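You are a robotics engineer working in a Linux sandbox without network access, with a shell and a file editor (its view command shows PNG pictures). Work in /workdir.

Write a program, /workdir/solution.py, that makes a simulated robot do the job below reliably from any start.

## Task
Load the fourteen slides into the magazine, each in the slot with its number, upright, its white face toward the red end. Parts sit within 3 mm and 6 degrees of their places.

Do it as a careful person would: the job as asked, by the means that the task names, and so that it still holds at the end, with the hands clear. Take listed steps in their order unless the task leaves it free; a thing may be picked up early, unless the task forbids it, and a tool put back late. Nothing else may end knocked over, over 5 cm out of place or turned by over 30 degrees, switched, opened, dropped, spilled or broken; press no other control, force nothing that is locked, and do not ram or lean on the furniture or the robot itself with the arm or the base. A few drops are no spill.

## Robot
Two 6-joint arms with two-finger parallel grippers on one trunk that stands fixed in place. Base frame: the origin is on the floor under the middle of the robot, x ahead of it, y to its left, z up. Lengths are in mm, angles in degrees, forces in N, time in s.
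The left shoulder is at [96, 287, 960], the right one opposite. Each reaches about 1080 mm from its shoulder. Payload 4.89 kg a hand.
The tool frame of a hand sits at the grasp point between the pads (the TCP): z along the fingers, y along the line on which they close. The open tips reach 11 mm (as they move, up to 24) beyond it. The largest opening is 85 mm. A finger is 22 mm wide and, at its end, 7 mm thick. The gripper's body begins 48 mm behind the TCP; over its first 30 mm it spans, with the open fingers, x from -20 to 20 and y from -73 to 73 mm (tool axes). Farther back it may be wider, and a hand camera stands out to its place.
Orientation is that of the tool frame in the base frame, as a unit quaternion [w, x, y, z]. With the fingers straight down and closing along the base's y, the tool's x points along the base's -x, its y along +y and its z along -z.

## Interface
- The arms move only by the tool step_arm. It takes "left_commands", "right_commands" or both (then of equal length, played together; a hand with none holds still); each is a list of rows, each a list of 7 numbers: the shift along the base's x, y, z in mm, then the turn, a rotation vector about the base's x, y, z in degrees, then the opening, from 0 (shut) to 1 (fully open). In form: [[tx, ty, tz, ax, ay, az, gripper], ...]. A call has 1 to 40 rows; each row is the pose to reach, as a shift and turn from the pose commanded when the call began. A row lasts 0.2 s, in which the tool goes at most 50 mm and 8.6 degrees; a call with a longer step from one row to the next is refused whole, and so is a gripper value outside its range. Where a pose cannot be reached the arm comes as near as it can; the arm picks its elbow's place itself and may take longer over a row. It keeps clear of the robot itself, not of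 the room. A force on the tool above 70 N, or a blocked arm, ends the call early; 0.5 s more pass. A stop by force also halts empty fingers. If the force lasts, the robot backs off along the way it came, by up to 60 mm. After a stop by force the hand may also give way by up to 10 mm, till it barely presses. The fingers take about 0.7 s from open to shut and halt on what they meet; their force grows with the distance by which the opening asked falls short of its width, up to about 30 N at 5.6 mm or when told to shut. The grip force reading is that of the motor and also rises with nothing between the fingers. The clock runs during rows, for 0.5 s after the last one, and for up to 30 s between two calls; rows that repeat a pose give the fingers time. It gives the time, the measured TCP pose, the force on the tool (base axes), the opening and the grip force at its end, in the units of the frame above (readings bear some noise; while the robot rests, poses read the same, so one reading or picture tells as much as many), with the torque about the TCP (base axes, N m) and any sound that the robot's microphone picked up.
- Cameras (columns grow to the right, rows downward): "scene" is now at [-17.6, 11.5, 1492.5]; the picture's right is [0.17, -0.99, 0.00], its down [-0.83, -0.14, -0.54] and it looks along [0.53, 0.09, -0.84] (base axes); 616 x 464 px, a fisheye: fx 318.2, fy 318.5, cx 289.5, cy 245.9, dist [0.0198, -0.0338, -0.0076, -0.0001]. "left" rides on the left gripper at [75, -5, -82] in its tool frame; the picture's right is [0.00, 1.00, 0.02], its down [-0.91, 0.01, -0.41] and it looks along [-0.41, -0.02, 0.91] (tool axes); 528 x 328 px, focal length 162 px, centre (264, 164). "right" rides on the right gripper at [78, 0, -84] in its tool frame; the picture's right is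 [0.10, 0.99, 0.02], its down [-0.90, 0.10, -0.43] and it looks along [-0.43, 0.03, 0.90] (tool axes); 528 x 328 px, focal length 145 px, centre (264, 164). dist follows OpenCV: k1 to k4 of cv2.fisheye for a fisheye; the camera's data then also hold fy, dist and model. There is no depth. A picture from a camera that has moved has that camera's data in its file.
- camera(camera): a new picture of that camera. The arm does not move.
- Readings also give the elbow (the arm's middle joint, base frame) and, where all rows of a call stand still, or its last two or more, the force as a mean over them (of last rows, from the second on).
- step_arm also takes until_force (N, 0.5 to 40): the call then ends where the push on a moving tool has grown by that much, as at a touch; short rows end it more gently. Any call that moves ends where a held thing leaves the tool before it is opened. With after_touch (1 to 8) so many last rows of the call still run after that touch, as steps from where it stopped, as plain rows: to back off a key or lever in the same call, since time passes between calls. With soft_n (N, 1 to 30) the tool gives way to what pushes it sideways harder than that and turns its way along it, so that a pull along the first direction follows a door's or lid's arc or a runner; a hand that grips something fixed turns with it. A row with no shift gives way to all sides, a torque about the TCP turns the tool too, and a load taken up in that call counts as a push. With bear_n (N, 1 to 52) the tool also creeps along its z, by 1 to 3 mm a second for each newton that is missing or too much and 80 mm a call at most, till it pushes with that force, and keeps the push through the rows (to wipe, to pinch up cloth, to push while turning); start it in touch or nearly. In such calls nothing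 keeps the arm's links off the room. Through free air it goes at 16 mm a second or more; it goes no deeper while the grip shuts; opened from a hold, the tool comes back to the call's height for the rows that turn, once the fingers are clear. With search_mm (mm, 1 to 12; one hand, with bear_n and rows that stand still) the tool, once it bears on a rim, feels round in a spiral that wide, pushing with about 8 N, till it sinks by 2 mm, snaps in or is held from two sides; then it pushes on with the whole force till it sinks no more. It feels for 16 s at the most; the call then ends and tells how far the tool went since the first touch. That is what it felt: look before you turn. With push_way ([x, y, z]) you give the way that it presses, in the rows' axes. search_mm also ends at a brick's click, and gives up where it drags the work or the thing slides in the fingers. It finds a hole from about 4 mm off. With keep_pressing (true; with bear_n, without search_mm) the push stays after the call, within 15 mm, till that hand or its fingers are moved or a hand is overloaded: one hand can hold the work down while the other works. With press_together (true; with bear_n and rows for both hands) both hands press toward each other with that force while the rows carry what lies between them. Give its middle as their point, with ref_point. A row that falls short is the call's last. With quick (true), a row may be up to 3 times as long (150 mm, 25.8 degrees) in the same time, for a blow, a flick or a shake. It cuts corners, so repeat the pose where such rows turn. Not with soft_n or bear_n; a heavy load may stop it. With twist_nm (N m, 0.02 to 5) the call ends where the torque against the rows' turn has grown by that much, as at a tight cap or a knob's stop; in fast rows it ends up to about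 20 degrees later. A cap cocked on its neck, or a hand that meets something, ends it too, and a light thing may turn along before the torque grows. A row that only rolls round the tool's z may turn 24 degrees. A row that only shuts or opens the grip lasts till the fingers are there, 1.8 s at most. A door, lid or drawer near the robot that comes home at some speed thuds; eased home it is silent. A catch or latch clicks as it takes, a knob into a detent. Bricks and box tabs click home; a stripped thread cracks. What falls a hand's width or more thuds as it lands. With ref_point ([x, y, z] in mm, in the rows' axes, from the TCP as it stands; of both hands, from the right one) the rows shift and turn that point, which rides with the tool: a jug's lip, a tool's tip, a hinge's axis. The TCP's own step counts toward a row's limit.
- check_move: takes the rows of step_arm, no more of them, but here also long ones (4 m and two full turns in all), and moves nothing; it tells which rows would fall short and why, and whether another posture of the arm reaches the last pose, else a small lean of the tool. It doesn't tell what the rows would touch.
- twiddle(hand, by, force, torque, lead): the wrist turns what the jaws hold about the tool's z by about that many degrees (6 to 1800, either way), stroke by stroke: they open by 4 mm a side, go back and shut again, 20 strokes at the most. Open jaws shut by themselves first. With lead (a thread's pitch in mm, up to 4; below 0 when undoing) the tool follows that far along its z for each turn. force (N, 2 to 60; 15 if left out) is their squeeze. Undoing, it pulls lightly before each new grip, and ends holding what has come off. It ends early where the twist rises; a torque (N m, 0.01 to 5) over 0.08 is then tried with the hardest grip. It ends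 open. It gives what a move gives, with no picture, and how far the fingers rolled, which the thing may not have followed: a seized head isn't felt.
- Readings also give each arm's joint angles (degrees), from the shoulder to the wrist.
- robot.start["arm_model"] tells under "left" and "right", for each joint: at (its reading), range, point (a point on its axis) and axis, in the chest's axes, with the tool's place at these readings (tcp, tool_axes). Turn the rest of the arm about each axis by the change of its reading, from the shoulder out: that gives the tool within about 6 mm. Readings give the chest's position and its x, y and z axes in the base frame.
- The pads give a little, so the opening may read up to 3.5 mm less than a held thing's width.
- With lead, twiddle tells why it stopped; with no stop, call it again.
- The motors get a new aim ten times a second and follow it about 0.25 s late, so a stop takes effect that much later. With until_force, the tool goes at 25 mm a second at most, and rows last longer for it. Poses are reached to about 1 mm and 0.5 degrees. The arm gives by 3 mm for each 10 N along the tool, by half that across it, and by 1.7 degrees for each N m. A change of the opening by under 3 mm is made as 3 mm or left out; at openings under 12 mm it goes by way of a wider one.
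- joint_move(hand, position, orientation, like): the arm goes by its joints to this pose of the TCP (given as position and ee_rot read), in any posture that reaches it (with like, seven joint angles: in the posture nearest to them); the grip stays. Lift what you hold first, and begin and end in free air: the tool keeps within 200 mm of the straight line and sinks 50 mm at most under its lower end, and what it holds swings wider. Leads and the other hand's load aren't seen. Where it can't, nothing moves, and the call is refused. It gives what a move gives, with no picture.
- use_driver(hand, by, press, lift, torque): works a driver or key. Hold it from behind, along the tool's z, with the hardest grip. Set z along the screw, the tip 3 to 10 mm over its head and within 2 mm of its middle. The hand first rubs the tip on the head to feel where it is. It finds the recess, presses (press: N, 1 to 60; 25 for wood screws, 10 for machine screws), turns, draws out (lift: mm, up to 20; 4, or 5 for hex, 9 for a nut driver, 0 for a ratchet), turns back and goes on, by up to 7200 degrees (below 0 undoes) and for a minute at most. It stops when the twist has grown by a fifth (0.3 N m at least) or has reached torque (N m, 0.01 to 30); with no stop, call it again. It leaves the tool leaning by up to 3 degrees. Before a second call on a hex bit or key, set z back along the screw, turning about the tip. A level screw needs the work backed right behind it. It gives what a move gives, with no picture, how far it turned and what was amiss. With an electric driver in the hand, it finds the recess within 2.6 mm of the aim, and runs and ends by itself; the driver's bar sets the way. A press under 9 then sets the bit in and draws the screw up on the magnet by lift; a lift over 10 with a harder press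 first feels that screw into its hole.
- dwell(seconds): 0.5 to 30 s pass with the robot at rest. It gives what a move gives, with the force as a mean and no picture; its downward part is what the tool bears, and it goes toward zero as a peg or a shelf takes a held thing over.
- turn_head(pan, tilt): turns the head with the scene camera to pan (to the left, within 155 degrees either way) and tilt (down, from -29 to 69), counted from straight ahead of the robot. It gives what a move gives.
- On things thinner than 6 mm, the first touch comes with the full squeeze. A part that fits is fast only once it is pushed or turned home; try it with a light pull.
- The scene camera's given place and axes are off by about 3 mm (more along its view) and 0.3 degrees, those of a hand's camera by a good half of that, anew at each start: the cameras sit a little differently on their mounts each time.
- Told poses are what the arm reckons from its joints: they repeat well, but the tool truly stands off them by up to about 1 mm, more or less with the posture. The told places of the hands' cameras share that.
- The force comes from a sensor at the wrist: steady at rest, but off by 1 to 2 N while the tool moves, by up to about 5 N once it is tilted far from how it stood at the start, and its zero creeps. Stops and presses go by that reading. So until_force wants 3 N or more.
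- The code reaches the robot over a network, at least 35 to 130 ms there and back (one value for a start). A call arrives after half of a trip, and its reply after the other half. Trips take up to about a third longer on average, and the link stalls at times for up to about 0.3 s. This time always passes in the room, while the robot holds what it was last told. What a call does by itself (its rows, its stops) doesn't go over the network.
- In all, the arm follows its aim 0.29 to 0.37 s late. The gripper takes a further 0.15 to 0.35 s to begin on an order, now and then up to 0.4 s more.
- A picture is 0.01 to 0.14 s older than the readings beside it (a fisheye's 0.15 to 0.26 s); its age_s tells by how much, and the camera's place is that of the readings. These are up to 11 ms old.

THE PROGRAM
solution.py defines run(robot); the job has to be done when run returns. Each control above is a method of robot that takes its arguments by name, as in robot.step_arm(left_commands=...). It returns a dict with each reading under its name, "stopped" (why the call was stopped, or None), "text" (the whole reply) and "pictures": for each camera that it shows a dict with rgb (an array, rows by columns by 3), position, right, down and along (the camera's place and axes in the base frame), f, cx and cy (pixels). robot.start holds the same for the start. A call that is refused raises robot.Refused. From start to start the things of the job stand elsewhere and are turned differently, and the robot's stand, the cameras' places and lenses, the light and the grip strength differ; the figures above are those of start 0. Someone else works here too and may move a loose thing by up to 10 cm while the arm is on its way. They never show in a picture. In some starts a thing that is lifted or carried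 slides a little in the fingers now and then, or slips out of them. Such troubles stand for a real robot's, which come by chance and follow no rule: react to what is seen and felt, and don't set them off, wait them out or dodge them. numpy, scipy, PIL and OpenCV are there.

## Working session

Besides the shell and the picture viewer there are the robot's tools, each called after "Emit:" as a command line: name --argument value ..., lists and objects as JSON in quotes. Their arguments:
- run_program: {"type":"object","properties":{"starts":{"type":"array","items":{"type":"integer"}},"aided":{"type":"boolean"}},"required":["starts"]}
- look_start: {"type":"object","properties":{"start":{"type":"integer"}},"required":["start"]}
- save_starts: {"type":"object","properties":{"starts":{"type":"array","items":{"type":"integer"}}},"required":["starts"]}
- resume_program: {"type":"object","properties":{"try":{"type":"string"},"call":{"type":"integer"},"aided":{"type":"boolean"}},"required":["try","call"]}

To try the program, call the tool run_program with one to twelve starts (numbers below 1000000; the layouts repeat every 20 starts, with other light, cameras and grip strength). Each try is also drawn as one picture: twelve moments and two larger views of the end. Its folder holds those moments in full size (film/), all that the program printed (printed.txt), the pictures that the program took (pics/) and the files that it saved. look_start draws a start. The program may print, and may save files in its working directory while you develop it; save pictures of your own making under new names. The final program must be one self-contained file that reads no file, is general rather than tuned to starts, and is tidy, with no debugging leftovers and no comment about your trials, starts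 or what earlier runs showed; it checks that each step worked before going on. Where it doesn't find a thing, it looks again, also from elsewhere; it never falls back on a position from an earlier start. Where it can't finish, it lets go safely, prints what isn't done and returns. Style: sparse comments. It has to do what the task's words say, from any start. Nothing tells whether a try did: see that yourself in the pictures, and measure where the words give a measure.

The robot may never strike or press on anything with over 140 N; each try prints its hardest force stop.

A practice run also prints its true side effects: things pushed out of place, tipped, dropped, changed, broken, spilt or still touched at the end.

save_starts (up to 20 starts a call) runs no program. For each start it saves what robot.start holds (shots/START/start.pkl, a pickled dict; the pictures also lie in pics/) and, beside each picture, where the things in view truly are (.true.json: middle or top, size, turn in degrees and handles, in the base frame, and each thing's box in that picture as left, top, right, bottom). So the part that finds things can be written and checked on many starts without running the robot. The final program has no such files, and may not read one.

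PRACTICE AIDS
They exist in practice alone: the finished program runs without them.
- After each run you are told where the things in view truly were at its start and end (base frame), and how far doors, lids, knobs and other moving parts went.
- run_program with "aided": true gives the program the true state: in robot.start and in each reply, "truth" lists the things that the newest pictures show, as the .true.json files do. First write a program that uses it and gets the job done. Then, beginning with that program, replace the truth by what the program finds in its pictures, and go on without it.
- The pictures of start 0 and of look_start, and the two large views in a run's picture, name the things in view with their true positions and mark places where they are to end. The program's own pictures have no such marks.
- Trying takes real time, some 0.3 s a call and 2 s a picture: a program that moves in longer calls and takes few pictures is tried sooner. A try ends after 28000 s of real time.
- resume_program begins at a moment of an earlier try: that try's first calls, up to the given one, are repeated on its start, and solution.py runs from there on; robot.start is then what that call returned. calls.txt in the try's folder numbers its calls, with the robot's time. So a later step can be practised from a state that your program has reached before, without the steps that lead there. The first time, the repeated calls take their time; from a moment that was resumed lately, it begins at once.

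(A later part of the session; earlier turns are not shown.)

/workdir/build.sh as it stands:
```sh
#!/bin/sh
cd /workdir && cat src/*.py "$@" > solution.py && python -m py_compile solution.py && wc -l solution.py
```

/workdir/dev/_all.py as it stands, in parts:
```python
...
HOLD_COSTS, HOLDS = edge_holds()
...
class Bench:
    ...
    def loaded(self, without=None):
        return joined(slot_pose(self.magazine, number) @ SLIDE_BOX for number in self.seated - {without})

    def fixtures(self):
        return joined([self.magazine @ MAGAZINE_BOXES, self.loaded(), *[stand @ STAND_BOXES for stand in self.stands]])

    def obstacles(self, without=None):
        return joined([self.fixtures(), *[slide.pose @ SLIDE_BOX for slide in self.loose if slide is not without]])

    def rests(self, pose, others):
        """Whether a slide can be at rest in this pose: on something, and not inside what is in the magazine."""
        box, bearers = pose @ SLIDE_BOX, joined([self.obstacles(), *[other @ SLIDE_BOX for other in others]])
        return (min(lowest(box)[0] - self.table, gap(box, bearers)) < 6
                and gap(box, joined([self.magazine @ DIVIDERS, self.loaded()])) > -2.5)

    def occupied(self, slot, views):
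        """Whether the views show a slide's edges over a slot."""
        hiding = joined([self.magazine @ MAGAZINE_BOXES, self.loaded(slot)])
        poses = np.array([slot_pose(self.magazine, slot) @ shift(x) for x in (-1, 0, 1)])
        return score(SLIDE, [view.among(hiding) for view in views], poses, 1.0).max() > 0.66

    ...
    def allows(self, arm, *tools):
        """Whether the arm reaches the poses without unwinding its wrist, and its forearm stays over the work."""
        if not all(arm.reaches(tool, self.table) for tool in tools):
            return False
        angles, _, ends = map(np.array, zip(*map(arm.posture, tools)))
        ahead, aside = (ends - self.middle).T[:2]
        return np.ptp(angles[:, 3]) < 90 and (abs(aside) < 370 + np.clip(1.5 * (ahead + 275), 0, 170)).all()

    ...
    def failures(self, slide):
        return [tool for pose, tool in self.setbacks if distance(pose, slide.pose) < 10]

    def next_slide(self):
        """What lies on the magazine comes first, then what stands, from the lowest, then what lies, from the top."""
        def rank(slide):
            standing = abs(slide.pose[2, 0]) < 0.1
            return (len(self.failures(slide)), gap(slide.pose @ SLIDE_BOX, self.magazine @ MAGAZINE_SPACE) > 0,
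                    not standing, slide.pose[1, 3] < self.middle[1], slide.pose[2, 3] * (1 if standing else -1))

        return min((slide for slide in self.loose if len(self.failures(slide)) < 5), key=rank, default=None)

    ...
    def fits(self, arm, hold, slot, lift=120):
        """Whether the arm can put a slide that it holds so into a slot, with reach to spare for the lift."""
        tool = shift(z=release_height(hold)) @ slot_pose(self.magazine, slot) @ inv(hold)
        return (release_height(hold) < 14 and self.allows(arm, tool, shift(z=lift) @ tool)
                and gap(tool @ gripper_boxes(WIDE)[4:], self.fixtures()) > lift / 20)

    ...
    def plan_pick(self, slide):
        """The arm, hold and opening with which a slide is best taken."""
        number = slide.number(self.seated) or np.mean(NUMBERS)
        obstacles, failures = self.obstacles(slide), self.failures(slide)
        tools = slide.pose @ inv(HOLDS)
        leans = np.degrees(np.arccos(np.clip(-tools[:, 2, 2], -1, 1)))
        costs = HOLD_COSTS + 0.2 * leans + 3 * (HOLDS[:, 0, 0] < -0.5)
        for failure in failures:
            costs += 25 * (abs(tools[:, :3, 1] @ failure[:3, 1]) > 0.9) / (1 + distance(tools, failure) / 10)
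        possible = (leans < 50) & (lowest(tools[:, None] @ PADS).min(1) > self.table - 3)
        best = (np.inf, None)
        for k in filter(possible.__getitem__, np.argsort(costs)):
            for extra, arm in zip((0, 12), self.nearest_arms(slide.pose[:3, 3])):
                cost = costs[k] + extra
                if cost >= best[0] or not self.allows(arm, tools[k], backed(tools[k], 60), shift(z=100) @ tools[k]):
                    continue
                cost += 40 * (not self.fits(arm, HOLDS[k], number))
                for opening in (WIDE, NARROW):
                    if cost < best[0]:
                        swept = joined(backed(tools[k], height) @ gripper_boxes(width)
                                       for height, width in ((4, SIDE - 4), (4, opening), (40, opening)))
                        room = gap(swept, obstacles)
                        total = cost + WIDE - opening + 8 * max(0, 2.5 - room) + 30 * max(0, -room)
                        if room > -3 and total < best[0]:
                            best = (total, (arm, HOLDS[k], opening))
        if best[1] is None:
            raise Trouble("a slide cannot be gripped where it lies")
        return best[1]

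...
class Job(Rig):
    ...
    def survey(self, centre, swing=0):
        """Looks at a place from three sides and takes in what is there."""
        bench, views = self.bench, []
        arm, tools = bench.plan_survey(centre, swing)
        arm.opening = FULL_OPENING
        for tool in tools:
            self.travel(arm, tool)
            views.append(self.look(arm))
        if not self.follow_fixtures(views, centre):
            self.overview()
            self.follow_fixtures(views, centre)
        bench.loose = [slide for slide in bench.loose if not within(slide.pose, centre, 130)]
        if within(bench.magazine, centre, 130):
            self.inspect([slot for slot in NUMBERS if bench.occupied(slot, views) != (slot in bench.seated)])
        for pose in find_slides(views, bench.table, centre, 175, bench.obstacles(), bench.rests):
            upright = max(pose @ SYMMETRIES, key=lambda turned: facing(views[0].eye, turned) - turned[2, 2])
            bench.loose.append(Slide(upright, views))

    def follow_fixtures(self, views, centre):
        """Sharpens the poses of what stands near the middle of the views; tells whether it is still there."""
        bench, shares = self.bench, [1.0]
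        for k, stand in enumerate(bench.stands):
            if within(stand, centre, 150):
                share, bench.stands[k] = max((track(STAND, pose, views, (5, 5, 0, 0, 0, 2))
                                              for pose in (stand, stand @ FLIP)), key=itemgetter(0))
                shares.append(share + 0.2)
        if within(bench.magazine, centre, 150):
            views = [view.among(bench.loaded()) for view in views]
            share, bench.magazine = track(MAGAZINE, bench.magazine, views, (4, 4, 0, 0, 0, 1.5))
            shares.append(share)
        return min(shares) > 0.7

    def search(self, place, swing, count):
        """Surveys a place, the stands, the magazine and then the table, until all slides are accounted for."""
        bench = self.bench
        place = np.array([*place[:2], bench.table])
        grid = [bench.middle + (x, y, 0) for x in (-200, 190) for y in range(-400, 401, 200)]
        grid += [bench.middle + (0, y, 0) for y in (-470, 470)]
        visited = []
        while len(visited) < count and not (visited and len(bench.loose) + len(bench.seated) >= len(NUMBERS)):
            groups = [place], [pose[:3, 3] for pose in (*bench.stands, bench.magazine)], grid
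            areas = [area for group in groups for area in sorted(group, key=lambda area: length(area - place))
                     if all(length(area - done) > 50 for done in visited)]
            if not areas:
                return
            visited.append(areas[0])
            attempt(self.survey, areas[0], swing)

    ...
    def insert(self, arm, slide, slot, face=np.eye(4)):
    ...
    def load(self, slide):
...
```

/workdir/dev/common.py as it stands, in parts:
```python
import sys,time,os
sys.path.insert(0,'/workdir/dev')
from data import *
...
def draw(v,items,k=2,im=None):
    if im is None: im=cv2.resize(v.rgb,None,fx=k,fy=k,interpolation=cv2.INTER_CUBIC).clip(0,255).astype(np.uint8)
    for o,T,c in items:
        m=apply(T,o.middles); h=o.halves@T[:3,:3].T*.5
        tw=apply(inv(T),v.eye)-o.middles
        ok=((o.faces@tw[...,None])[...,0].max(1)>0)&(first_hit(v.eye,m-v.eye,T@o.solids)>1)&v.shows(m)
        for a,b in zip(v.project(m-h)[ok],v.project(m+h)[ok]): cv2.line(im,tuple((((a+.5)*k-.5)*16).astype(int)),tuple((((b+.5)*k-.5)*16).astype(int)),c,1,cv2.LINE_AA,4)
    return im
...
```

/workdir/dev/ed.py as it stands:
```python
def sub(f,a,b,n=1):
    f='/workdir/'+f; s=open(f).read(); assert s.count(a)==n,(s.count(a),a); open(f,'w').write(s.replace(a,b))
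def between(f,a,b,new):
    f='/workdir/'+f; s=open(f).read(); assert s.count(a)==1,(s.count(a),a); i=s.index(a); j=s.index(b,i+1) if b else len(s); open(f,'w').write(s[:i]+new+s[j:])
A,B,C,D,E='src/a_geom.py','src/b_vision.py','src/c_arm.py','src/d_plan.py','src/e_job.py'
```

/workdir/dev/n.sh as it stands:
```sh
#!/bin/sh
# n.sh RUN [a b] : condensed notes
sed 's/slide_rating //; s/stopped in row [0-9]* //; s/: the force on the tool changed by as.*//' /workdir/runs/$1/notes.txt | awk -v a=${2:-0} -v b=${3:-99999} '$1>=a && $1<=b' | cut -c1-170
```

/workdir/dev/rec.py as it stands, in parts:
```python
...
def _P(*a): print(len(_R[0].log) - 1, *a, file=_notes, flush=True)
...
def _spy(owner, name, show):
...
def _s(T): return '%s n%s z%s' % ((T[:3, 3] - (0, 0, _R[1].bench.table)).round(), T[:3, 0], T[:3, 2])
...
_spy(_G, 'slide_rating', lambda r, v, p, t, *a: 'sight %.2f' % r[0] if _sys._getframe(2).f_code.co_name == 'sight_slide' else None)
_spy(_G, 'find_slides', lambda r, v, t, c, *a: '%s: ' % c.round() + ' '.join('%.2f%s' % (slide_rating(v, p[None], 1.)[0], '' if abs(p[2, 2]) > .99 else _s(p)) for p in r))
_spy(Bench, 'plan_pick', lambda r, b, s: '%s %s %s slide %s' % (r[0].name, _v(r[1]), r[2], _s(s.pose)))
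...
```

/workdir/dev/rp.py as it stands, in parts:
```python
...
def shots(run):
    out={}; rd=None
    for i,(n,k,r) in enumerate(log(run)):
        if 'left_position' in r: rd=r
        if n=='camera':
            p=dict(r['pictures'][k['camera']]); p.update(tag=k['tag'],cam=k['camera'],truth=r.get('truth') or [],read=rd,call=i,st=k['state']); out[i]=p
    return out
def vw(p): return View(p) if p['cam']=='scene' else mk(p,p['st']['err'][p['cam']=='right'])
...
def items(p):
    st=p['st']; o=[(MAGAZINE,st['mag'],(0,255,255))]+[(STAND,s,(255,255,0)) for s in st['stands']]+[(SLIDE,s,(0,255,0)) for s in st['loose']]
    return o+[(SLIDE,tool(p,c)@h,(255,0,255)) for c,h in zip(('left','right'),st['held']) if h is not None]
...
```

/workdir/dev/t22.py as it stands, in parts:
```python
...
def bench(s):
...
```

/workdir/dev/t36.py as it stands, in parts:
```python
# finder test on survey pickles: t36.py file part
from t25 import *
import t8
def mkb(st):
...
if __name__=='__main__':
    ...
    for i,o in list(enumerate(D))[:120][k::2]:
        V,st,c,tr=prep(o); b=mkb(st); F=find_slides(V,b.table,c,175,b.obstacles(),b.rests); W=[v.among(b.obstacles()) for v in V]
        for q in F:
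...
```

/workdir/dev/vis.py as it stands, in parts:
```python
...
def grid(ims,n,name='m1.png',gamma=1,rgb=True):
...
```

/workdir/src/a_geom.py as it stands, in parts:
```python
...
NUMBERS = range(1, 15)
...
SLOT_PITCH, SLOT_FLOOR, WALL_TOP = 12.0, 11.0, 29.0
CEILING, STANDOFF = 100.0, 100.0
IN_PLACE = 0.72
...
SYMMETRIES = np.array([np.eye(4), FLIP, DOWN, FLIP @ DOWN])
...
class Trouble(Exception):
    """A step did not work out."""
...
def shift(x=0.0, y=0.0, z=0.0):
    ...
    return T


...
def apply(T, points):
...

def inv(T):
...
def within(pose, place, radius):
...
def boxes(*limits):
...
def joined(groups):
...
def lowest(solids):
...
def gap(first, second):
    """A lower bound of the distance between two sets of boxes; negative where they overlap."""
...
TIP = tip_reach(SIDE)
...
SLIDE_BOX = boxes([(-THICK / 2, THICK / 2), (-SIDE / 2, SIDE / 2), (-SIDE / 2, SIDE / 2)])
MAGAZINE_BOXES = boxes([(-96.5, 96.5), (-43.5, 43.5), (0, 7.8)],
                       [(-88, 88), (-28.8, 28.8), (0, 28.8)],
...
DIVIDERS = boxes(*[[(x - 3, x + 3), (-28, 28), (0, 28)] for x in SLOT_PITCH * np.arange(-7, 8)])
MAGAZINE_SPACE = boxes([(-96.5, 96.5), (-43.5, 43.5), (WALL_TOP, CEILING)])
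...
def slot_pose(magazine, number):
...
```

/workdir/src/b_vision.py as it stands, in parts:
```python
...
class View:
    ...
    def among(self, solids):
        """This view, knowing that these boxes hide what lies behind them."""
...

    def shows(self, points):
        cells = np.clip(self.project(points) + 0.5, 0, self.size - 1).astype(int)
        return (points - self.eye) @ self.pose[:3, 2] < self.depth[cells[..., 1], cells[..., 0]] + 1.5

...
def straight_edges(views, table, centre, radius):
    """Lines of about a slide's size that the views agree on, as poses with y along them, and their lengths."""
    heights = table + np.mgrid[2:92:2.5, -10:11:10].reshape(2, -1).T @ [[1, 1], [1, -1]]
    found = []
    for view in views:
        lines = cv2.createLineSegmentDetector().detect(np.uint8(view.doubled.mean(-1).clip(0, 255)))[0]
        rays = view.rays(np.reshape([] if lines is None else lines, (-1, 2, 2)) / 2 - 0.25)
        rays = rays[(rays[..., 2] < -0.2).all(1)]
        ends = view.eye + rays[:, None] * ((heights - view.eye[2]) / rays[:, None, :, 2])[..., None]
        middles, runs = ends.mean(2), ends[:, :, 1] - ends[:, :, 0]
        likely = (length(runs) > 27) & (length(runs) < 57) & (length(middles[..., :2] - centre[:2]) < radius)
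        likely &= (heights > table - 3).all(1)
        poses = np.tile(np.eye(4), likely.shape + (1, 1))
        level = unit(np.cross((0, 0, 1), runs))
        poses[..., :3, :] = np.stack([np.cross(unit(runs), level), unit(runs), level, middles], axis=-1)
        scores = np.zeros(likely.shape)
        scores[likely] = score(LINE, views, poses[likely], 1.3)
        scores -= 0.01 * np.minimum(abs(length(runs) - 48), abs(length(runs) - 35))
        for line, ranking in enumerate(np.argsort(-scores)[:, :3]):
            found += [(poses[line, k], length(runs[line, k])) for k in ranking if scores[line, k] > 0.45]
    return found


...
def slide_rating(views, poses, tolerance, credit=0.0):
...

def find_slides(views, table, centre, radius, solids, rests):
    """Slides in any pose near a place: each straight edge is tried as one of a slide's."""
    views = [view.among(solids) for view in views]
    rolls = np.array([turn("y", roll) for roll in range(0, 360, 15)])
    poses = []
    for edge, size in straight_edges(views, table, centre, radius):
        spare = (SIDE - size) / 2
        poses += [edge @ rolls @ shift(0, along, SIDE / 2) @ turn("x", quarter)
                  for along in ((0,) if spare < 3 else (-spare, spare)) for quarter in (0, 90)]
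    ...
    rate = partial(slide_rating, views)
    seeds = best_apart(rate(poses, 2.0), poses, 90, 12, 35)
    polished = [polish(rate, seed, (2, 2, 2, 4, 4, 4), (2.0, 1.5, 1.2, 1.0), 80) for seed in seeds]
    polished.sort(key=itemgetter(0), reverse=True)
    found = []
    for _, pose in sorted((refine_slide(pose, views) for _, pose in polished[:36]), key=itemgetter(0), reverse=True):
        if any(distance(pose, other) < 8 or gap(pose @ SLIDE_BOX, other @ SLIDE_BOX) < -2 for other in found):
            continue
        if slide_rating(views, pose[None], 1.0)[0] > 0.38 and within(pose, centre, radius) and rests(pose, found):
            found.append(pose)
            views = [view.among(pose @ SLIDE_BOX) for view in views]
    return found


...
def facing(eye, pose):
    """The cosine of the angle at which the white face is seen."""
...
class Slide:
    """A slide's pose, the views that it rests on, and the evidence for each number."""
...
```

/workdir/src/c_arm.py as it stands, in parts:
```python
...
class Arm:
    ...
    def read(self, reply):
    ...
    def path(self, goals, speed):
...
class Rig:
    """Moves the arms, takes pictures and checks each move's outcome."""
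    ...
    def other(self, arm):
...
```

View /workdir/m1.png

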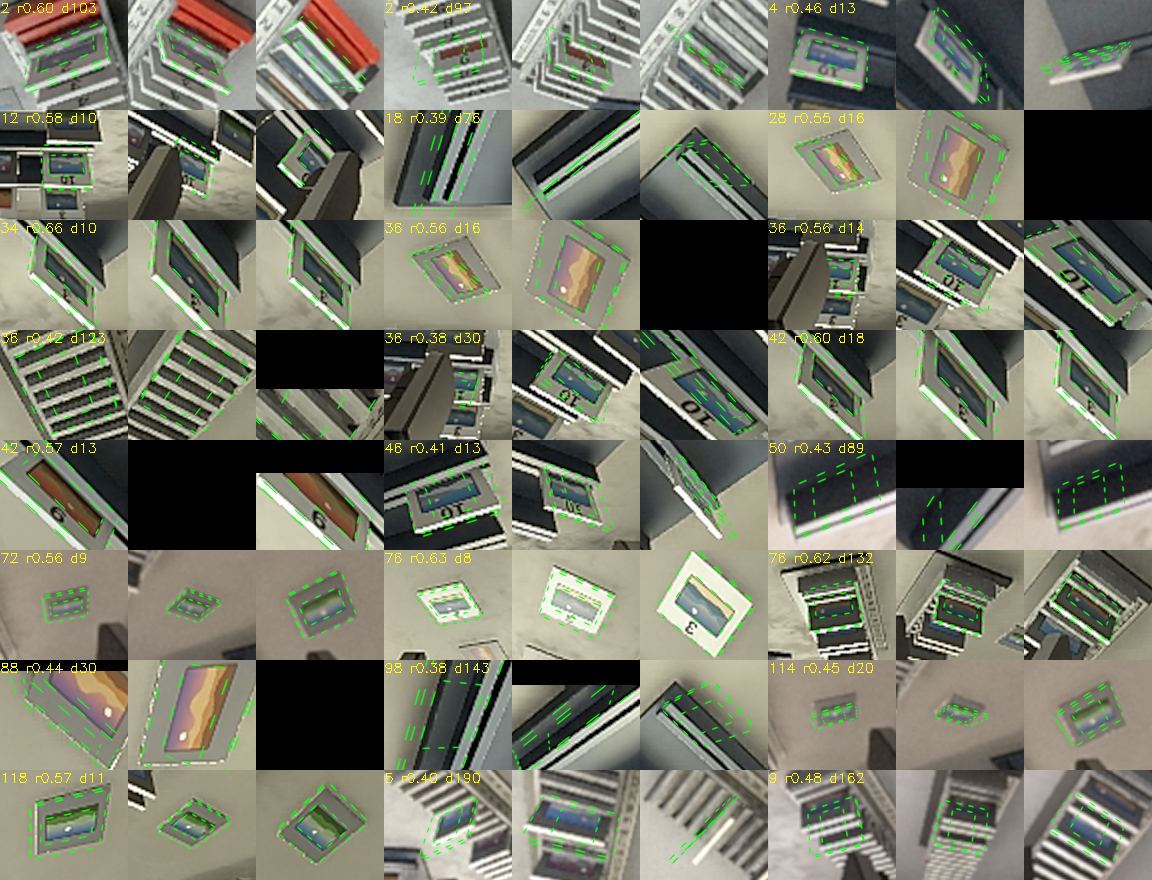

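```bash
cd /workdir && python - <<'EOF'
import sys; sys.path.insert(0,'/workdir/dev')
from ed import *
sub(A,'MAGAZINE_BOXES =','WINDOW_BOX = boxes([(-2, 2), (-20, 20), (-14, 14)])\nMAGAZINE_BOXES =')
sub(B,'''    def shows(self''','''    def beside(self, slides):
        """This view, blind where it shows the windows of these slides."""
        plain = self.among(joined(pose @ SLIDE_BOX for pose in slides))
        view = plain.among(joined(pose @ WINDOW_BOX for pose in slides))
        view.depth[view.depth < plain.depth] = -np.inf
        return view

    def shows(self''')
between(B,'def find_slides(','    rolls =','''def find_slides(views, table, centre, radius, solids, proof_needed):
    """Slides in any pose near a place: each straight edge is tried as one of a slide's."""
''')
between(B,'        if slide_rating(views, pose[None], 1.0)[0] > 0.38','    return found','''        if within(pose, centre, radius) and slide_rating(views, pose[None], 1.0)[0] > proof_needed(pose, found):
            found.append(pose)
            views = [view.beside([pose]) for view in views]
''')
between(D,'    def rests(','    def occupied','''    def proof_needed(self, pose, others):
        """The rating from which a slide is believed in: higher for an odd pose, endless where it could not rest."""
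        box, bearers = pose @ SLIDE_BOX, joined([self.obstacles(), *[other @ SLIDE_BOX for other in others]])
        foot = lowest(box)[0] - self.table
        if min(foot, gap(box, bearers)) > 5 or gap(box, joined([self.magazine @ DIVIDERS, self.loaded()])) < -2.5:
            return np.inf
        plain = abs(pose[2, :3]).max() > 0.999 and abs(foot - STEPS).min() < 2.5
        return 0.4 if plain and gap(box, self.magazine @ MAGAZINE_SPACE) > 0 else 0.48

    def discover(self, views, centre):
        """Adds the slides near a place that are not known yet."""
        known = [slide.pose for slide in self.loose] + [slot_pose(self.magazine, number) for number in self.seated]
        masked = [view.among(self.fixtures()).beside(known) for view in views]
        for pose in find_slides(masked, self.table, centre, 160, self.obstacles(), self.proof_needed):
            upright = max(pose @ SYMMETRIES, key=lambda turned: facing(views[0].eye, turned) - turned[2, 2])
            self.loose.append(Slide(upright, views))

''')
sub(A,'CEILING, STANDOFF','STEPS = np.array([0.0, 9.5, 22.0, 34.0])\nCEILING, STANDOFF')
between(E,'        for pose in find_slides(','    def follow_fixtures','''        bench.discover(views, centre)

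''')
sub(E,'not (visited and len(bench.loose) + len(bench.seated) >= len(NUMBERS)):','(not visited or bench.missing() > 0):')
sub(D,'''    def next_slide(''','''    def missing(self):
        """How many slides are neither seated nor at a known place where they can be expected to be gripped."""
        return len(NUMBERS) - len(self.seated) - sum(len(self.failures(slide)) < 2 for slide in self.loose)

    def next_slide(''')
sub('dev/t36.py',"F=find_slides(V,b.table,c,175,b.obstacles(),b.rests); W=[v.among(b.obstacles()) for v in V]","b.discover(V,c); F=[s.pose for s in b.loose]; W=[v.among(b.fixtures()) for v in V]")
EOF
export OMP_NUM_THREADS=1 OPENBLAS_NUM_THREADS=1; (python dev/t36.py dev/surv013.pkl 0 & python dev/t36.py dev/surv013.pkl 1; wait) | sed 's/missed.*//'; python -c "
import sys; sys.path.insert(0,'dev')
from common import *
grid(sum([pickle.load(open(f'/tmp/g{k}.pkl','rb')) for k in (0,1)],[])[:24],3,gamma=.7)"; python dev/t22.py
```

```text
81 ghosts [(61, 0.48, 26)] 
70 ghosts [] 
0 ['l', 'r'] rR15w! lL0w lL0w rR0w! lL0w lL0w rR0w! lL0w lL0w rR0w! lL0w rR30w! rL15w rR0w! 0.0 [ -20. -120.]
    can:1.0/2(0) flip:1.0/2(0) up:0.9/2(0) side:1.0/2(0) flat:0.7/X(1) flatd:0.6/1(0) flatq:0.6/1(0) t30:1.0/2(0) can:1.0/2(0) flip:1.0/2(0) up:1.0/2(0) side:1.0/2(0) flat:0.7/1(0) flatd:0.6/1(0) flatq:0.8/1(0) t30:1.0/X(1)
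1 ['l', 'r'] lL0g rR0w rR0w lL0w lL0w lL0g rR0w rR0w rR0w rR0w lL0g lL0g lL0w rR0w 0.0 [-160.  -60.]
    can:1.0/2(0) flip:1.0/2(0) up:1.0/2(0) side:1.0/2(0) flat:0.7/1(0) flatd:0.6/1(0) flatq:0.8/1(0) t30:1.0/2(0) can:1.0/2(0) flip:1.0/2(0) up:1.0/2(0) side:1.0/2(0) flat:0.7/1(0) flatd:0.6/1(0) flatq:0.7/1(0) t30:1.0/2(0)
2 ['r', 'l'] lL0w rR0w rR0w lL0w rR0w rR0w rR0w lL0w lL0w rR0w lL0w lL0w lL0w rR0w 0.0 [ -80. -120.]
    can:1.0/2(0) flip:1.0/2(0) up:1.0/2(0) side:1.0/2(0) flat:0.8/1(0) flatd:0.6/1(0) flatq:0.8/1(0) t30:1.0/2(0) can:1.0/2(0) flip:1.0/2(0) up:1.0/2(0) side:1.0/2(0) flat:0.7/1(0) flatd:0.6/1(0) flatq:0.8/1(0) t30:1.0/2(0)
3 ['r', 'l'] rR0w lL0w rR0w rR0w lL0w lL0w rR15w! lL0g rR0w lL0w lL0w rR0w rR0w lL0w 0.0 [ -40. -120.]
    can:1.0/2(0) flip:1.0/2(0) up:1.0/2(0) side:1.0/2(0) flat:0.6/1(0) flatd:0.6/1(0) flatq:0.7/1(0) t30:1.0/2(0) can:1.0/2(0) flip:1.0/2(0) up:1.0/2(0) side:1.0/2(0) flat:0.7/1(0) flatd:0.6/1(0) flatq:0.6/1(0) t30:1.0/2(0)
4 ['r', 'l'] lL0w lL0w lL0w lL0w lL0w lL0w lL0w rR0w rR0w rR0w rR0w rR0g rR0w rR0w 0.0 [   0. -100.]
    can:1.0/2(0) flip:1.0/2(0) up:1.0/2(0) side:1.0/2(0) flat:0.7/1(0) flatd:0.6/1(0) flatq:0.8/1(0) t30:1.0/2(0) can:1.0/2(0) flip:1.0/2(0) up:1.0/2(0) side:1.0/2(0) flat:0.7/1(0) flatd:0.6/1(0) flatq:0.8/1(0) t30:1.0/2(0)
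5 ['l', 'r'] lL0w lL0g lL0w lL0w lL0g lL0g lL0w rR0w rR0w rR0w rR0w rR0w rR0w rR0w 0.0 [ -20. -180.]
    can:0.9/2(2) flip:0.9/2(2) up:1.0/2(2) side:1.0/2(2) flat:0.4/1(1) flatd:0.6/1(0) flatq:0.6/1(0) t30:0.9/2(0) can:0.9/2(1) flip:0.9/2(2) up:0.9/X(3) side:1.0/2(2) flat:0.7/1(0) flatd:X/1(1) flatq:0.4/1(0) t30:1.0/2(0)
6 ['l', 'r'] rR0w lL0g lL0w lL0w lL0g lL0g rR0w rR0w rR0w lL0w rR0w lL0w rR0w rR0w 0.0 [-120.  -40.]
    can:1.0/2(0) flip:1.0/2(0) up:1.0/2(0) side:1.0/2(0) flat:0.7/1(0) flatd:0.6/1(0) flatq:0.8/1(0) t30:1.0/2(0) can:1.0/2(0) flip:1.0/2(0) up:1.0/2(0) side:1.0/2(0) flat:0.7/1(0) flatd:0.6/1(0) flatq:0.6/1(0) t30:1.0/2(0)
7 ['r', 'l'] lL0w lL0w lL0w lL0w lL0w lL0w lL0w rR0w rR0w rR0w rR0w rR0w rR0w rR0w 0.0 [ -40. -120.]
    can:1.0/2(0) flip:1.0/2(0) up:1.0/2(0) side:1.0/2(0) flat:0.7/1(0) flatd:0.6/1(0) flatq:0.8/1(0) t30:1.0/2(0) can:1.0/2(0) flip:1.0/2(0) up:1.0/2(0) side:1.0/2(0) flat:0.7/1(0) flatd:0.6/1(0) flatq:0.6/1(0) t30:1.0/2(0)
8 ['r', 'l'] lL15w rR0w lL0w rR0w rR0w rR0w lL0w rR0w lL0g lL0w rR0g lL0w rR0w lL0g 0.0 [ -40. -120.]
    can:1.0/2(0) flip:1.0/2(0) up:1.0/2(0) side:1.0/2(0) flat:0.7/1(0) flatd:0.6/1(0) flatq:0.6/1(0) t30:1.0/2(0) can:1.0/2(0) flip:1.0/2(0) up:1.0/2(0) side:1.0/2(0) flat:0.7/1(0) flatd:0.6/1(0) flatq:0.8/1(0) t30:1.0/2(0)
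9 ['r', 'l'] lL0g lL0w lL0g lL0w lL0g lL0w lL0w rR0w rR0w rR0w rR0g rR0w rR0w rR0w 0.0 [-120.  -40.]
    can:1.0/2(0) flip:1.0/2(0) up:1.0/2(0) side:1.0/2(0) flat:0.7/1(0) flatd:0.6/1(0) flatq:0.8/1(0) t30:1.0/2(0) can:1.0/2(0) flip:1.0/2(0) up:1.0/2(0) side:1.0/2(0) flat:0.7/1(0) flatd:0.6/1(0) flatq:0.8/1(0) t30:1.0/2(0)
```

```bash
cd /workdir && python - <<'EOF'
import sys; sys.path.insert(0,'/workdir/dev')
from ed import *
sub(D,'''        return np.ptp(angles[:, 3]) < 90 and (abs(aside) < 370 + np.clip(1.5 * (ahead + 275), 0, 170)).all()''',
'''        over_work = abs(aside) < 370 + np.clip(1.5 * (ahead + 275), 0, 170)
        return np.ptp(angles[:, 3]) < 90 and (over_work | (abs(ends[:, 1]) < abs(arm.base[1]))).all()''')
sub(D,'''        best = (np.inf, None)
''','''        plainest = shift(z=TIP + 15) @ SYMMETRIES[:2]
        finishers = {arm for arm in self.arms for hold in plainest if self.fits(arm, hold, number)}
        best = (np.inf, None)
''')
sub(D,'''                cost += 40 * (not self.fits(arm, HOLDS[k], number))
''','''                if not self.fits(arm, HOLDS[k], number):
                    cost += 40 if finishers - {arm} else 55
''')
sub('dev/rec.py',"_spy(_G, 'find_slides', lambda r, v, t, c, *a: '%s: ' % c.round() +","_spy(_G, 'find_slides', lambda r, v, t, c, *a: '%s: ' % c[:2].round() +")
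EOF
cat > dev/drop.py <<'EOF'

_play = Rig.play; _drops = [0]; _rg = []
def _dropping(self, paths, **options):
    if not _rg: _rg.append(np.random.default_rng(int(abs(self.robot.start['pictures']['left']['rgb'].astype(int).sum())) + DROPSEED))
    rg = _rg[0]; (arm, poses), *_ = paths.items(); b = self.bench
    if arm.held is not None and not options and len(poses) > 6 and _drops[0] < DROPS and rg.random() < DROPP and self.other(arm).held is None:
        zone = b.magazine @ boxes([(-100, 100), (-50, 50), (0, 300)])
        if rg.random() > DROPMAG: zone = joined(s @ boxes([(-85, 85), (-115, 115), (0, 300)]) for s in b.stands)
        rows = [k for k, p in enumerate(poses[:34]) if k and gap(p @ arm.held @ np.diag([.1, .1, .1, 1])[None], zone) < 0]
        if rows:
            k = int(rg.choice(rows)); _drops[0] += 1
            R = arm.rows(poses[:k + 1] + poses[k:k + 1] * 4)
            for r in R[max(0, k - int(rg.integers(0, 2))):]: r[6] = 60 / 85
            arm.read(self.robot.step_arm(**{arm.name + '_commands': R})); arm.aim = arm.pose; arm.opening = 60.0
            arm.held, self.busy = None, arm
            _P('DROP', _s(arm.pose), 'mag', apply(inv(b.magazine), arm.pose[:3, 3]).round())
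            raise Trouble('injected drop')
    return _play(self, paths, **options)
Rig.play = _dropping
EOF
cat > dev/mkdrop.sh <<'EOF'
#!/bin/sh
# mkdrop.sh count prob magshare seed
echo "DROPS, DROPP, DROPMAG, DROPSEED = $1, $2, $3, $4" > /tmp/dp.py; /workdir/build.sh dev/rec.py /tmp/dp.py dev/drop.py
EOF
chmod +x dev/mkdrop.sh; ./build.sh dev/rec.py
```

```text
1520 solution.py
```

Emit:
run_program --starts '[20,3,8,25]' --aided true

```text
start 20: the program ran to its end; ended at 2401 s after 1238 calls; force stops 0; side effects: none; picture: runs/014_start20/film.png
truly, at the start (base frame, mm): slide magazine middle [772.0, 113.0, 756.0], turned -178.0 degrees; mounted slide middle [940.0, -138.0, 798.0], turned -117.0 degrees; mounted slide middle [888.0, 553.0, 786.0], turned 59.0 degrees; mounted slide middle [751.0, 453.0, 774.0], turned 59.0 degrees; mounted slide middle [882.0, -109.0, 786.0], turned 63.0 degrees; mounted slide middle [807.0, 419.0, 786.0], turned 59.0 degrees; mounted slide middle [786.0, 538.0, 773.0], turned -115.0 degrees; mounted slide middle [847.0, -179.0, 786.0], turned 63.0 degrees; mounted slide middle [943.0, 519.0, 798.0], turned 59.0 degrees; mounted slide middle [847.0, 486.0, 786.0], turned -121.0 degrees; mounted slide middle [810.0, -75.0, 773.0], turned -114.0 degrees; mounted slide middle [863.0, 386.0, 798.0], turned 59.0 degrees; mounted slide middle [975.0, -68.0, 798.0], turned -116.0 degrees; mounted slide middle [916.0, -39.0, 786.0], turned -116.0 degrees; mounted slide middle [858.0, -11.0, 774.0], turned 64.0 degrees; sorting stand middle [882.0, -109.0, 761.0], turned -116.0 degrees
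truly, at the end (base frame, mm): slide magazine middle [772.0, 113.0, 756.0], turned -177.0 degrees; mounted slide middle [754.0, 112.0, 776.0], turned 93.0 degrees; mounted slide middle [838.0, 116.0, 776.0], turned 93.0 degrees; mounted slide middle [753.0, 450.0, 774.0], turned 60.0 degrees; mounted slide middle [790.0, 114.0, 776.0], turned 93.0 degrees; mounted slide middle [730.0, 111.0, 776.0], turned 93.0 degrees; mounted slide middle [813.0, 114.0, 776.0], turned 93.0 degrees; mounted slide middle [705.0, 110.0, 776.0], turned 93.0 degrees; mounted slide middle [778.0, 114.0, 776.0], turned 93.0 degrees; mounted slide middle [718.0, 111.0, 776.0], turned 93.0 degrees; mounted slide middle [849.0, 116.0, 776.0], turned 93.0 degrees; mounted slide middle [802.0, 114.0, 776.0], turned 93.0 degrees; mounted slide middle [825.0, 115.0, 776.0], turned 93.0 degrees; mounted slide middle [742.0, 111.0, 776.0], turned 93.0 degrees; mounted slide middle [765.0, 112.0, 776.0], turned 93.0 degrees
Setback: the left hand did not get hold of the slide
Setback: a place is out of the hands' sight
Setback: no handover brings the slide upright
Setback: something is in the way of the left hand
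Setback: a place is out of the hands' sight
Setback: a place is out of the hands' sight
Setback: a place is out of the hands' sight
Setback: a place is out of the hands' sight
Setback: a place is out of the hands' sight
Setback: a place is out of the hands' sight
Setback: a place is out of the hands' sight
Setback: a place is out of the hands' sight
Setback: a place is out of the hands' sight
Setback: a place is out of the hands' sight
Setback: a place is out of the hands' sight
Setback: a place is out of the hands' sight
Not done: slides [14] are not in their slots.

start 3: the program ran to its end; ended at 2140 s after 1237 calls; force stops 0; side effects: none; picture: runs/014_start3/film.png
truly, at the start (base frame, mm): slide magazine middle [743.0, 70.0, 765.0], turned 8.0 degrees; mounted slide middle [763.0, -174.0, 782.0], turned 85.0 degrees; mounted slide middle [820.0, 262.0, 795.0], turned 100.0 degrees; mounted slide middle [777.0, -93.0, 782.0], turned 80.0 degrees; mounted slide middle [838.0, -190.0, 795.0], turned -101.0 degrees; mounted slide middle [730.0, 331.0, 782.0], turned -83.0 degrees; mounted slide middle [756.0, 251.0, 783.0], turned -80.0 degrees; mounted slide middle [916.0, -126.0, 807.0], turned 79.0 degrees; mounted slide middle [857.0, 427.0, 807.0], turned 100.0 degrees; mounted slide middle [824.0, -267.0, 795.0], turned 80.0 degrees; mounted slide middle [884.0, 274.0, 807.0], turned 100.0 degrees; mounted slide middle [806.0, 339.0, 795.0], turned -80.0 degrees; mounted slide middle [902.0, -202.0, 807.0], turned -100.0 degrees; mounted slide middle [852.0, -114.0, 795.0], turned 80.0 degrees; mounted slide middle [793.0, 416.0, 795.0], turned -80.0 degrees; sorting stand middle [838.0, -190.0, 770.0], turned -100.0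 degrees
truly, at the end (base frame, mm): slide magazine middle [743.0, 70.0, 765.0], turned 8.0 degrees; mounted slide middle [761.0, 72.0, 784.0], turned -82.0 degrees; mounted slide middle [677.0, 61.0, 784.0], turned -82.0 degrees; mounted slide middle [820.0, 80.0, 784.0], turned -82.0 degrees; mounted slide middle [725.0, 68.0, 784.0], turned -82.0 degrees; mounted slide middle [784.0, 76.0, 784.0], turned -82.0 degrees; mounted slide middle [701.0, 64.0, 784.0], turned -82.0 degrees; mounted slide middle [916.0, -126.0, 807.0], turned 79.0 degrees; mounted slide middle [737.0, 69.0, 784.0], turned -82.0 degrees; mounted slide middle [796.0, 78.0, 784.0], turned -82.0 degrees; mounted slide middle [665.0, 60.0, 784.0], turned -82.0 degrees; mounted slide middle [713.0, 65.0, 784.0], turned -82.0 degrees; mounted slide middle [689.0, 63.0, 784.0], turned -82.0 degrees; mounted slide middle [772.0, 73.0, 784.0], turned -83.0 degrees; mounted slide middle [748.0, 71.0, 784.0], turned -83.0 degrees
Setback: the arms would meet
Setback: a slide is not where it was seen
Setback: a slide is not where it was seen
Setback: a place is out of the hands' sight
Setback: a place is out of the hands' sight
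Setback: a slide is not where it was seen
Setback: a place is out of the hands' sight
Setback: a place is out of the hands' sight
Setback: a slide is not where it was seen
Setback: a place is out of the hands' sight
Setback: a place is out of the hands' sight
Setback: a slide is not where it was seen
Setback: a place is out of the hands' sight
Setback: a place is out of the hands' sight
Setback: the arms would meet
Setback: a place is out of the hands' sight
Setback: a place is out of the hands' sight
Setback: the arms would meet
Setback: a place is out of the hands' sight
Setback: a place is out of the hands' sight
Setback: a place is out of the hands' sight
Setback: the arms would meet
Setback: a place is out of the hands' sight
Setback: a place is out of the hands' sight
Setback: a place is out of the hands' sight
Setback: the arms would meet
Setback: a place is out of the hands' sight
Setback: a place is out of the hands' sight
Setback: a place is out of the hands' sight
Setback: the arms would meet
Setback: a place is out of the hands' sight
Setback: a place is out of the hands' sight
Setback: a place is out of the hands' sight
Not done: slides [13] are not in their slots.

start 8: the program ran to its end; ended at 2327 s after 1371 calls; force stops 0; side effects: none; picture: runs/014_start8/film.png
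truly, at the start (base frame, mm): slide magazine middle [703.0, 55.0, 766.0], turned -9.0 degrees; mounted slide middle [941.0, 208.0, 809.0], turned 96.0 degrees; mounted slide middle [830.0, -151.0, 797.0], turned -91.0 degrees; mounted slide middle [812.0, 196.0, 785.0], turned 96.0 degrees; mounted slide middle [749.0, -150.0, 784.0], turned -91.0 degrees; mounted slide middle [753.0, -247.0, 784.0], turned -89.0 degrees; mounted slide middle [828.0, -229.0, 797.0], turned -91.0 degrees; mounted slide middle [926.0, 363.0, 809.0], turned -84.0 degrees; mounted slide middle [893.0, -230.0, 809.0], turned -91.0 degrees; mounted slide middle [789.0, 283.0, 784.0], turned 87.0 degrees; mounted slide middle [862.0, 357.0, 797.0], turned -84.0 degrees; mounted slide middle [827.0, -307.0, 797.0], turned 89.0 degrees; mounted slide middle [877.0, 202.0, 797.0], turned -84.0 degrees; mounted slide middle [895.0, -152.0, 809.0], turned 89.0 degrees; mounted slide middle [869.0, 279.0, 797.0], turned 96.0 degrees; sorting stand middle [828.0, -229.0, 772.0], turned -91.0 degrees
truly, at the end (base frame, mm): slide magazine middle [703.0, 55.0, 766.0], turned -9.0 degrees; mounted slide middle [942.0, 208.0, 809.0], turned 96.0 degrees; mounted slide middle [638.0, 65.0, 786.0], turned -100.0 degrees; mounted slide middle [780.0, 42.0, 786.0], turned -99.0 degrees; mounted slide middle [685.0, 57.0, 786.0], turned -99.0 degrees; mounted slide middle [744.0, 47.0, 786.0], turned -99.0 degrees; mounted slide middle [661.0, 62.0, 786.0], turned -99.0 degrees; mounted slide middle [768.0, 45.0, 786.0], turned -99.0 degrees; mounted slide middle [697.0, 56.0, 786.0], turned -99.0 degrees; mounted slide middle [756.0, 45.0, 786.0], turned -99.0 degrees; mounted slide middle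 [626.0, 68.0, 786.0], turned -99.0 degrees; mounted slide middle [673.0, 60.0, 786.0], turned -99.0 degrees; mounted slide middle [650.0, 63.0, 786.0], turned -99.0 degrees; mounted slide middle [733.0, 50.0, 786.0], turned -99.0 degrees; mounted slide middle [709.0, 54.0, 786.0], turned -99.0 degrees
Setback: a slide is not where it was seen
Setback: a slide is not where it was seen
Setback: a place is out of the hands' sight
Setback: stopped in row 14 (left hand): the arm was blocked; the commanded pose is now the measured one
Setback: a slide is not where it was seen
Setback: a place is out of the hands' sight
Setback: stopped in row 14 (left hand): the arm was blocked; the commanded pose is now the measured one
Setback: a slide is not where it was seen
Setback: the right hand did not get hold of the slide
Setback: a slide is not where it was seen
Setback: a place is out of the hands' sight
Setback: stopped in row 14 (left hand): the arm was blocked; the commanded pose is now the measured one
Setback: the arms would meet
Setback: a place is out of the hands' sight
Setback: stopped in row 7 (left hand): the arm was blocked; the commanded pose is now the measured one
Setback: a place is out of the hands' sight
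Setback: the arms would meet
Setback: a place is out of the hands' sight
Setback: stopped in row 7 (left hand): the arm was blocked; the commanded pose is now the measured one
Setback: a place is out of the hands' sight
Setback: the arms would meet
Setback: a place is out of the hands' sight
Setback: a place is out of the hands' sight
Setback: stopped in row 15 (left hand): the arm was blocked; the commanded pose is now the measured one
Setback: stopped in row 1 (left hand): the arm was blocked (forearm on something outside); the commanded pose is now the measured one
Setback: the arms would meet
Setback: a place is out of the hands' sight
Setback: stopped in row 7 (left hand): the arm was blocked; the commanded pose is now the measured one
Setback: a place is out of the hands' sight
Setback: the arms would meet
Setback: a place is out of the hands' sight
Setback: stopped in row 7 (left hand): the arm was blocked; the commanded pose is now the measured one
Setback: a place is out of the hands' sight
Not done: slides [9] are not in their slots.

start 25: the program ran to its end; ended at 766 s after 486 calls; force stops 0; side effects: none; picture: runs/014_start25/film.png
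truly, at the start (base frame, mm): slide magazine middle [556.0, 162.0, 760.0], turned 40.0 degrees; mounted slide middle [659.0, 435.0, 778.0], turned 93.0 degrees; mounted slide middle [675.0, 367.0, 778.0], turned 97.0 degrees; mounted slide middle [789.0, 388.0, 803.0], turned -77.0 degrees; mounted slide middle [691.0, 526.0, 791.0], turned 103.0 degrees; mounted slide middle [726.0, 373.0, 791.0], turned 103.0 degrees; mounted slide middle [754.0, 540.0, 803.0], turned 103.0 degrees; mounted slide middle [708.0, 450.0, 791.0], turned -77.0 degrees; mounted slide middle [654.0, 20.0, 778.0], turned 104.0 degrees; mounted slide middle [781.0, -29.0, 803.0], turned -79.0 degrees; mounted slide middle [667.0, -61.0, 778.0], turned 96.0 degrees; mounted slide middle [702.0, 35.0, 791.0], turned -79.0 degrees; mounted slide middle [718.0, -41.0, 791.0], turned -79.0 degrees; mounted slide middle [766.0, 48.0, 803.0], turned 101.0 degrees; mounted slide middle [733.0, -118.0, 791.0], turned -79.0 degrees; sorting stand middle [708.0, 450.0, 766.0], turned -77.0 degrees
truly, at the end (base frame, mm): slide magazine middle [556.0, 162.0, 760.0], turned 40.0 degrees; mounted slide middle [570.0, 174.0, 780.0], turned -50.0 degrees; mounted slide middle [506.0, 120.0, 780.0], turned -50.0 degrees; mounted slide middle [616.0, 212.0, 780.0], turned -50.0 degrees; mounted slide middle [542.0, 151.0, 780.0], turned -50.0 degrees; mounted slide middle [589.0, 189.0, 780.0], turned -50.0 degrees; mounted slide middle [524.0, 135.0, 780.0], turned -50.0 degrees; mounted slide middle [607.0, 205.0, 780.0], turned -50.0 degrees; mounted slide middle [552.0, 158.0, 780.0], turned -50.0 degrees; mounted slide middle [598.0, 196.0, 780.0], turned -50.0 degrees; mounted slide middle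 [497.0, 111.0, 780.0], turned -50.0 degrees; mounted slide middle [533.0, 143.0, 780.0], turned -50.0 degrees; mounted slide middle [516.0, 127.0, 780.0], turned -50.0 degrees; mounted slide middle [579.0, 182.0, 780.0], turned -50.0 degrees; mounted slide middle [561.0, 166.0, 780.0], turned -50.0 degrees
Setback: the arms would meet
All slides are in their slots.
```

```bash
cd /workdir && for r in 014_start20 014_start3 014_start8; do echo == $r; dev/n.sh $r 30 56 | grep "find_slides" | cut -c1-140; dev/n.sh $r | grep -B4 "TROUBLE load" | grep -v "^--" | cut -c1-120| head -15; done
```

```text
== 014_start20
42 find_slides [847. 484.]: 0.78 0.62 0.54 0.53 0.55 0.42[888. 437.  24.] n[-0.9  0.5  0. ] z[-0.5 -0.9  0. ] 
49 find_slides [ 875. -106.]: 0.90 0.87 0.85 0.84 0.70 0.68 0.66 
49 plan_pick left [ -3.1   0.   38.7  89.4  11.8 -11.8] 62.0 slide [888. 437.  24.] n[-0.9  0.5  0. ] z[-0.5 -0.9  0. ] 
53 sight 0.54 
55 sight 0.42 
56 STOP pick/feel (left hand)
58 TROUBLE load the left hand did not get hold of the slide
361 read_band 3 0.91 0.79 
365 find_hold 0.71 d[-0.3 -0.2 -0.1  0.1 -0.1 -0. ] n=1 
365 read_band 3 0.94 0.83 
365 TROUBLE plan_handover no handover brings the slide upright
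365 TROUBLE load no handover brings the slide upright
421 find_slides [1021.  -36.]: 0.83 
421 plan_pick left [-8.   0.  39.3 90.   0.   0. ] 62.0 slide [917. 483.  24.] n[-0.8  0.5 -0. ] z[-0.5 -0.8  0. ] 
424 sight 0.37 
425 STOP pick/approach/ease/feel (left hand)
425 TROUBLE load something is in the way of the left hand
== 014_start3
41 find_slides [ 836. -187.]: 0.81 0.80 0.74 0.73 0.72 0.65 0.65 
48 find_slides [805. 335.]: 0.83 0.81 0.81 0.77 0.70 0.70 0.70 
287 plan_handover [703. -50.  85.] n[-0.2  0.6  0.8] z[ 0.1  0.8 -0.6] [ 4.2  0.  35.9  0.  15.   0. ] 
294 find_hold 0.42 d[-0.1  0.2 -0.3  0.   0.1  0. ] n=2 
294 read_band 14 0.76 0.71 
294 read_band 5 0.82 0.82 
296 TROUBLE load the arms would meet
384 sight 0.76 
386 sight 0.81 
389 sight 0.58 
391 sight 0.28 
391 TROUBLE load a slide is not where it was seen
455 sight 0.83 
457 sight 0.85 
460 sight 0.58 
462 sight 0.28 
462 TROUBLE load a slide is not where it was seen
== 014_start8
42 find_slides [ 824. -226.]: 0.84 0.82 0.75 0.63 0.63 0.63 0.61 
49 find_slides [859. 277.]: 0.74 0.73 0.71 0.69 0.62 0.60 0.57 
172 load DONE 5 t=296 
174 sight 0.84 
176 sight 0.82 
179 sight 0.27 
179 TROUBLE load a slide is not where it was seen
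369 load DONE 13 t=582 
372 sight 0.84 
374 sight 0.77 
377 sight 0.27 
377 TROUBLE load a slide is not where it was seen
428 TROUBLE survey (left hand): the arm was blocked; the commanded pose is now the measured one
430 sight 0.82 
432 sight 0.87 
435 sight 0.27 
435 TROUBLE load a slide is not where it was seen
```

```bash
cd /workdir && cat > dev/rp2.py <<'EOF'
# rp2.py scale cols overlay run:call ...
from rp import *
k,cols,ov=float(sys.argv[1]),int(sys.argv[2]),int(sys.argv[3]); ims=[]
for a in sys.argv[4:]:
    run,cs=a.split(':')
    for c in cs.split(','):
        p=shots(run)[min(shots(run),key=lambda i:abs(i-int(c)))]; im=draw(vw(p),items(p) if ov else [],k)
        if k>=2: h,w=im.shape[:2]; im=im[h//8:h*3//4+h//8,w//4:w*3//4].copy()
        cv2.putText(im,'%s %d %s'%(run[9:],p['call'],p['tag'][-28:]),(3,16),0,.55,(255,255,0),1); ims.append(im)
grid(ims,cols,gamma=.65)
EOF
python dev/rp2.py 2 3 1 014_start20:38,40,42 014_start3:391,294 014_start8:179; python dev/rp2.py 2 3 0 014_start20:38,40,42 014_start3:391,294 014_start8:179 >/dev/null; python dev/rp2.py 2 3 1 014_start20:38,40,55 014_start3:391,294 014_start8:179
```

```text
(no output)
```

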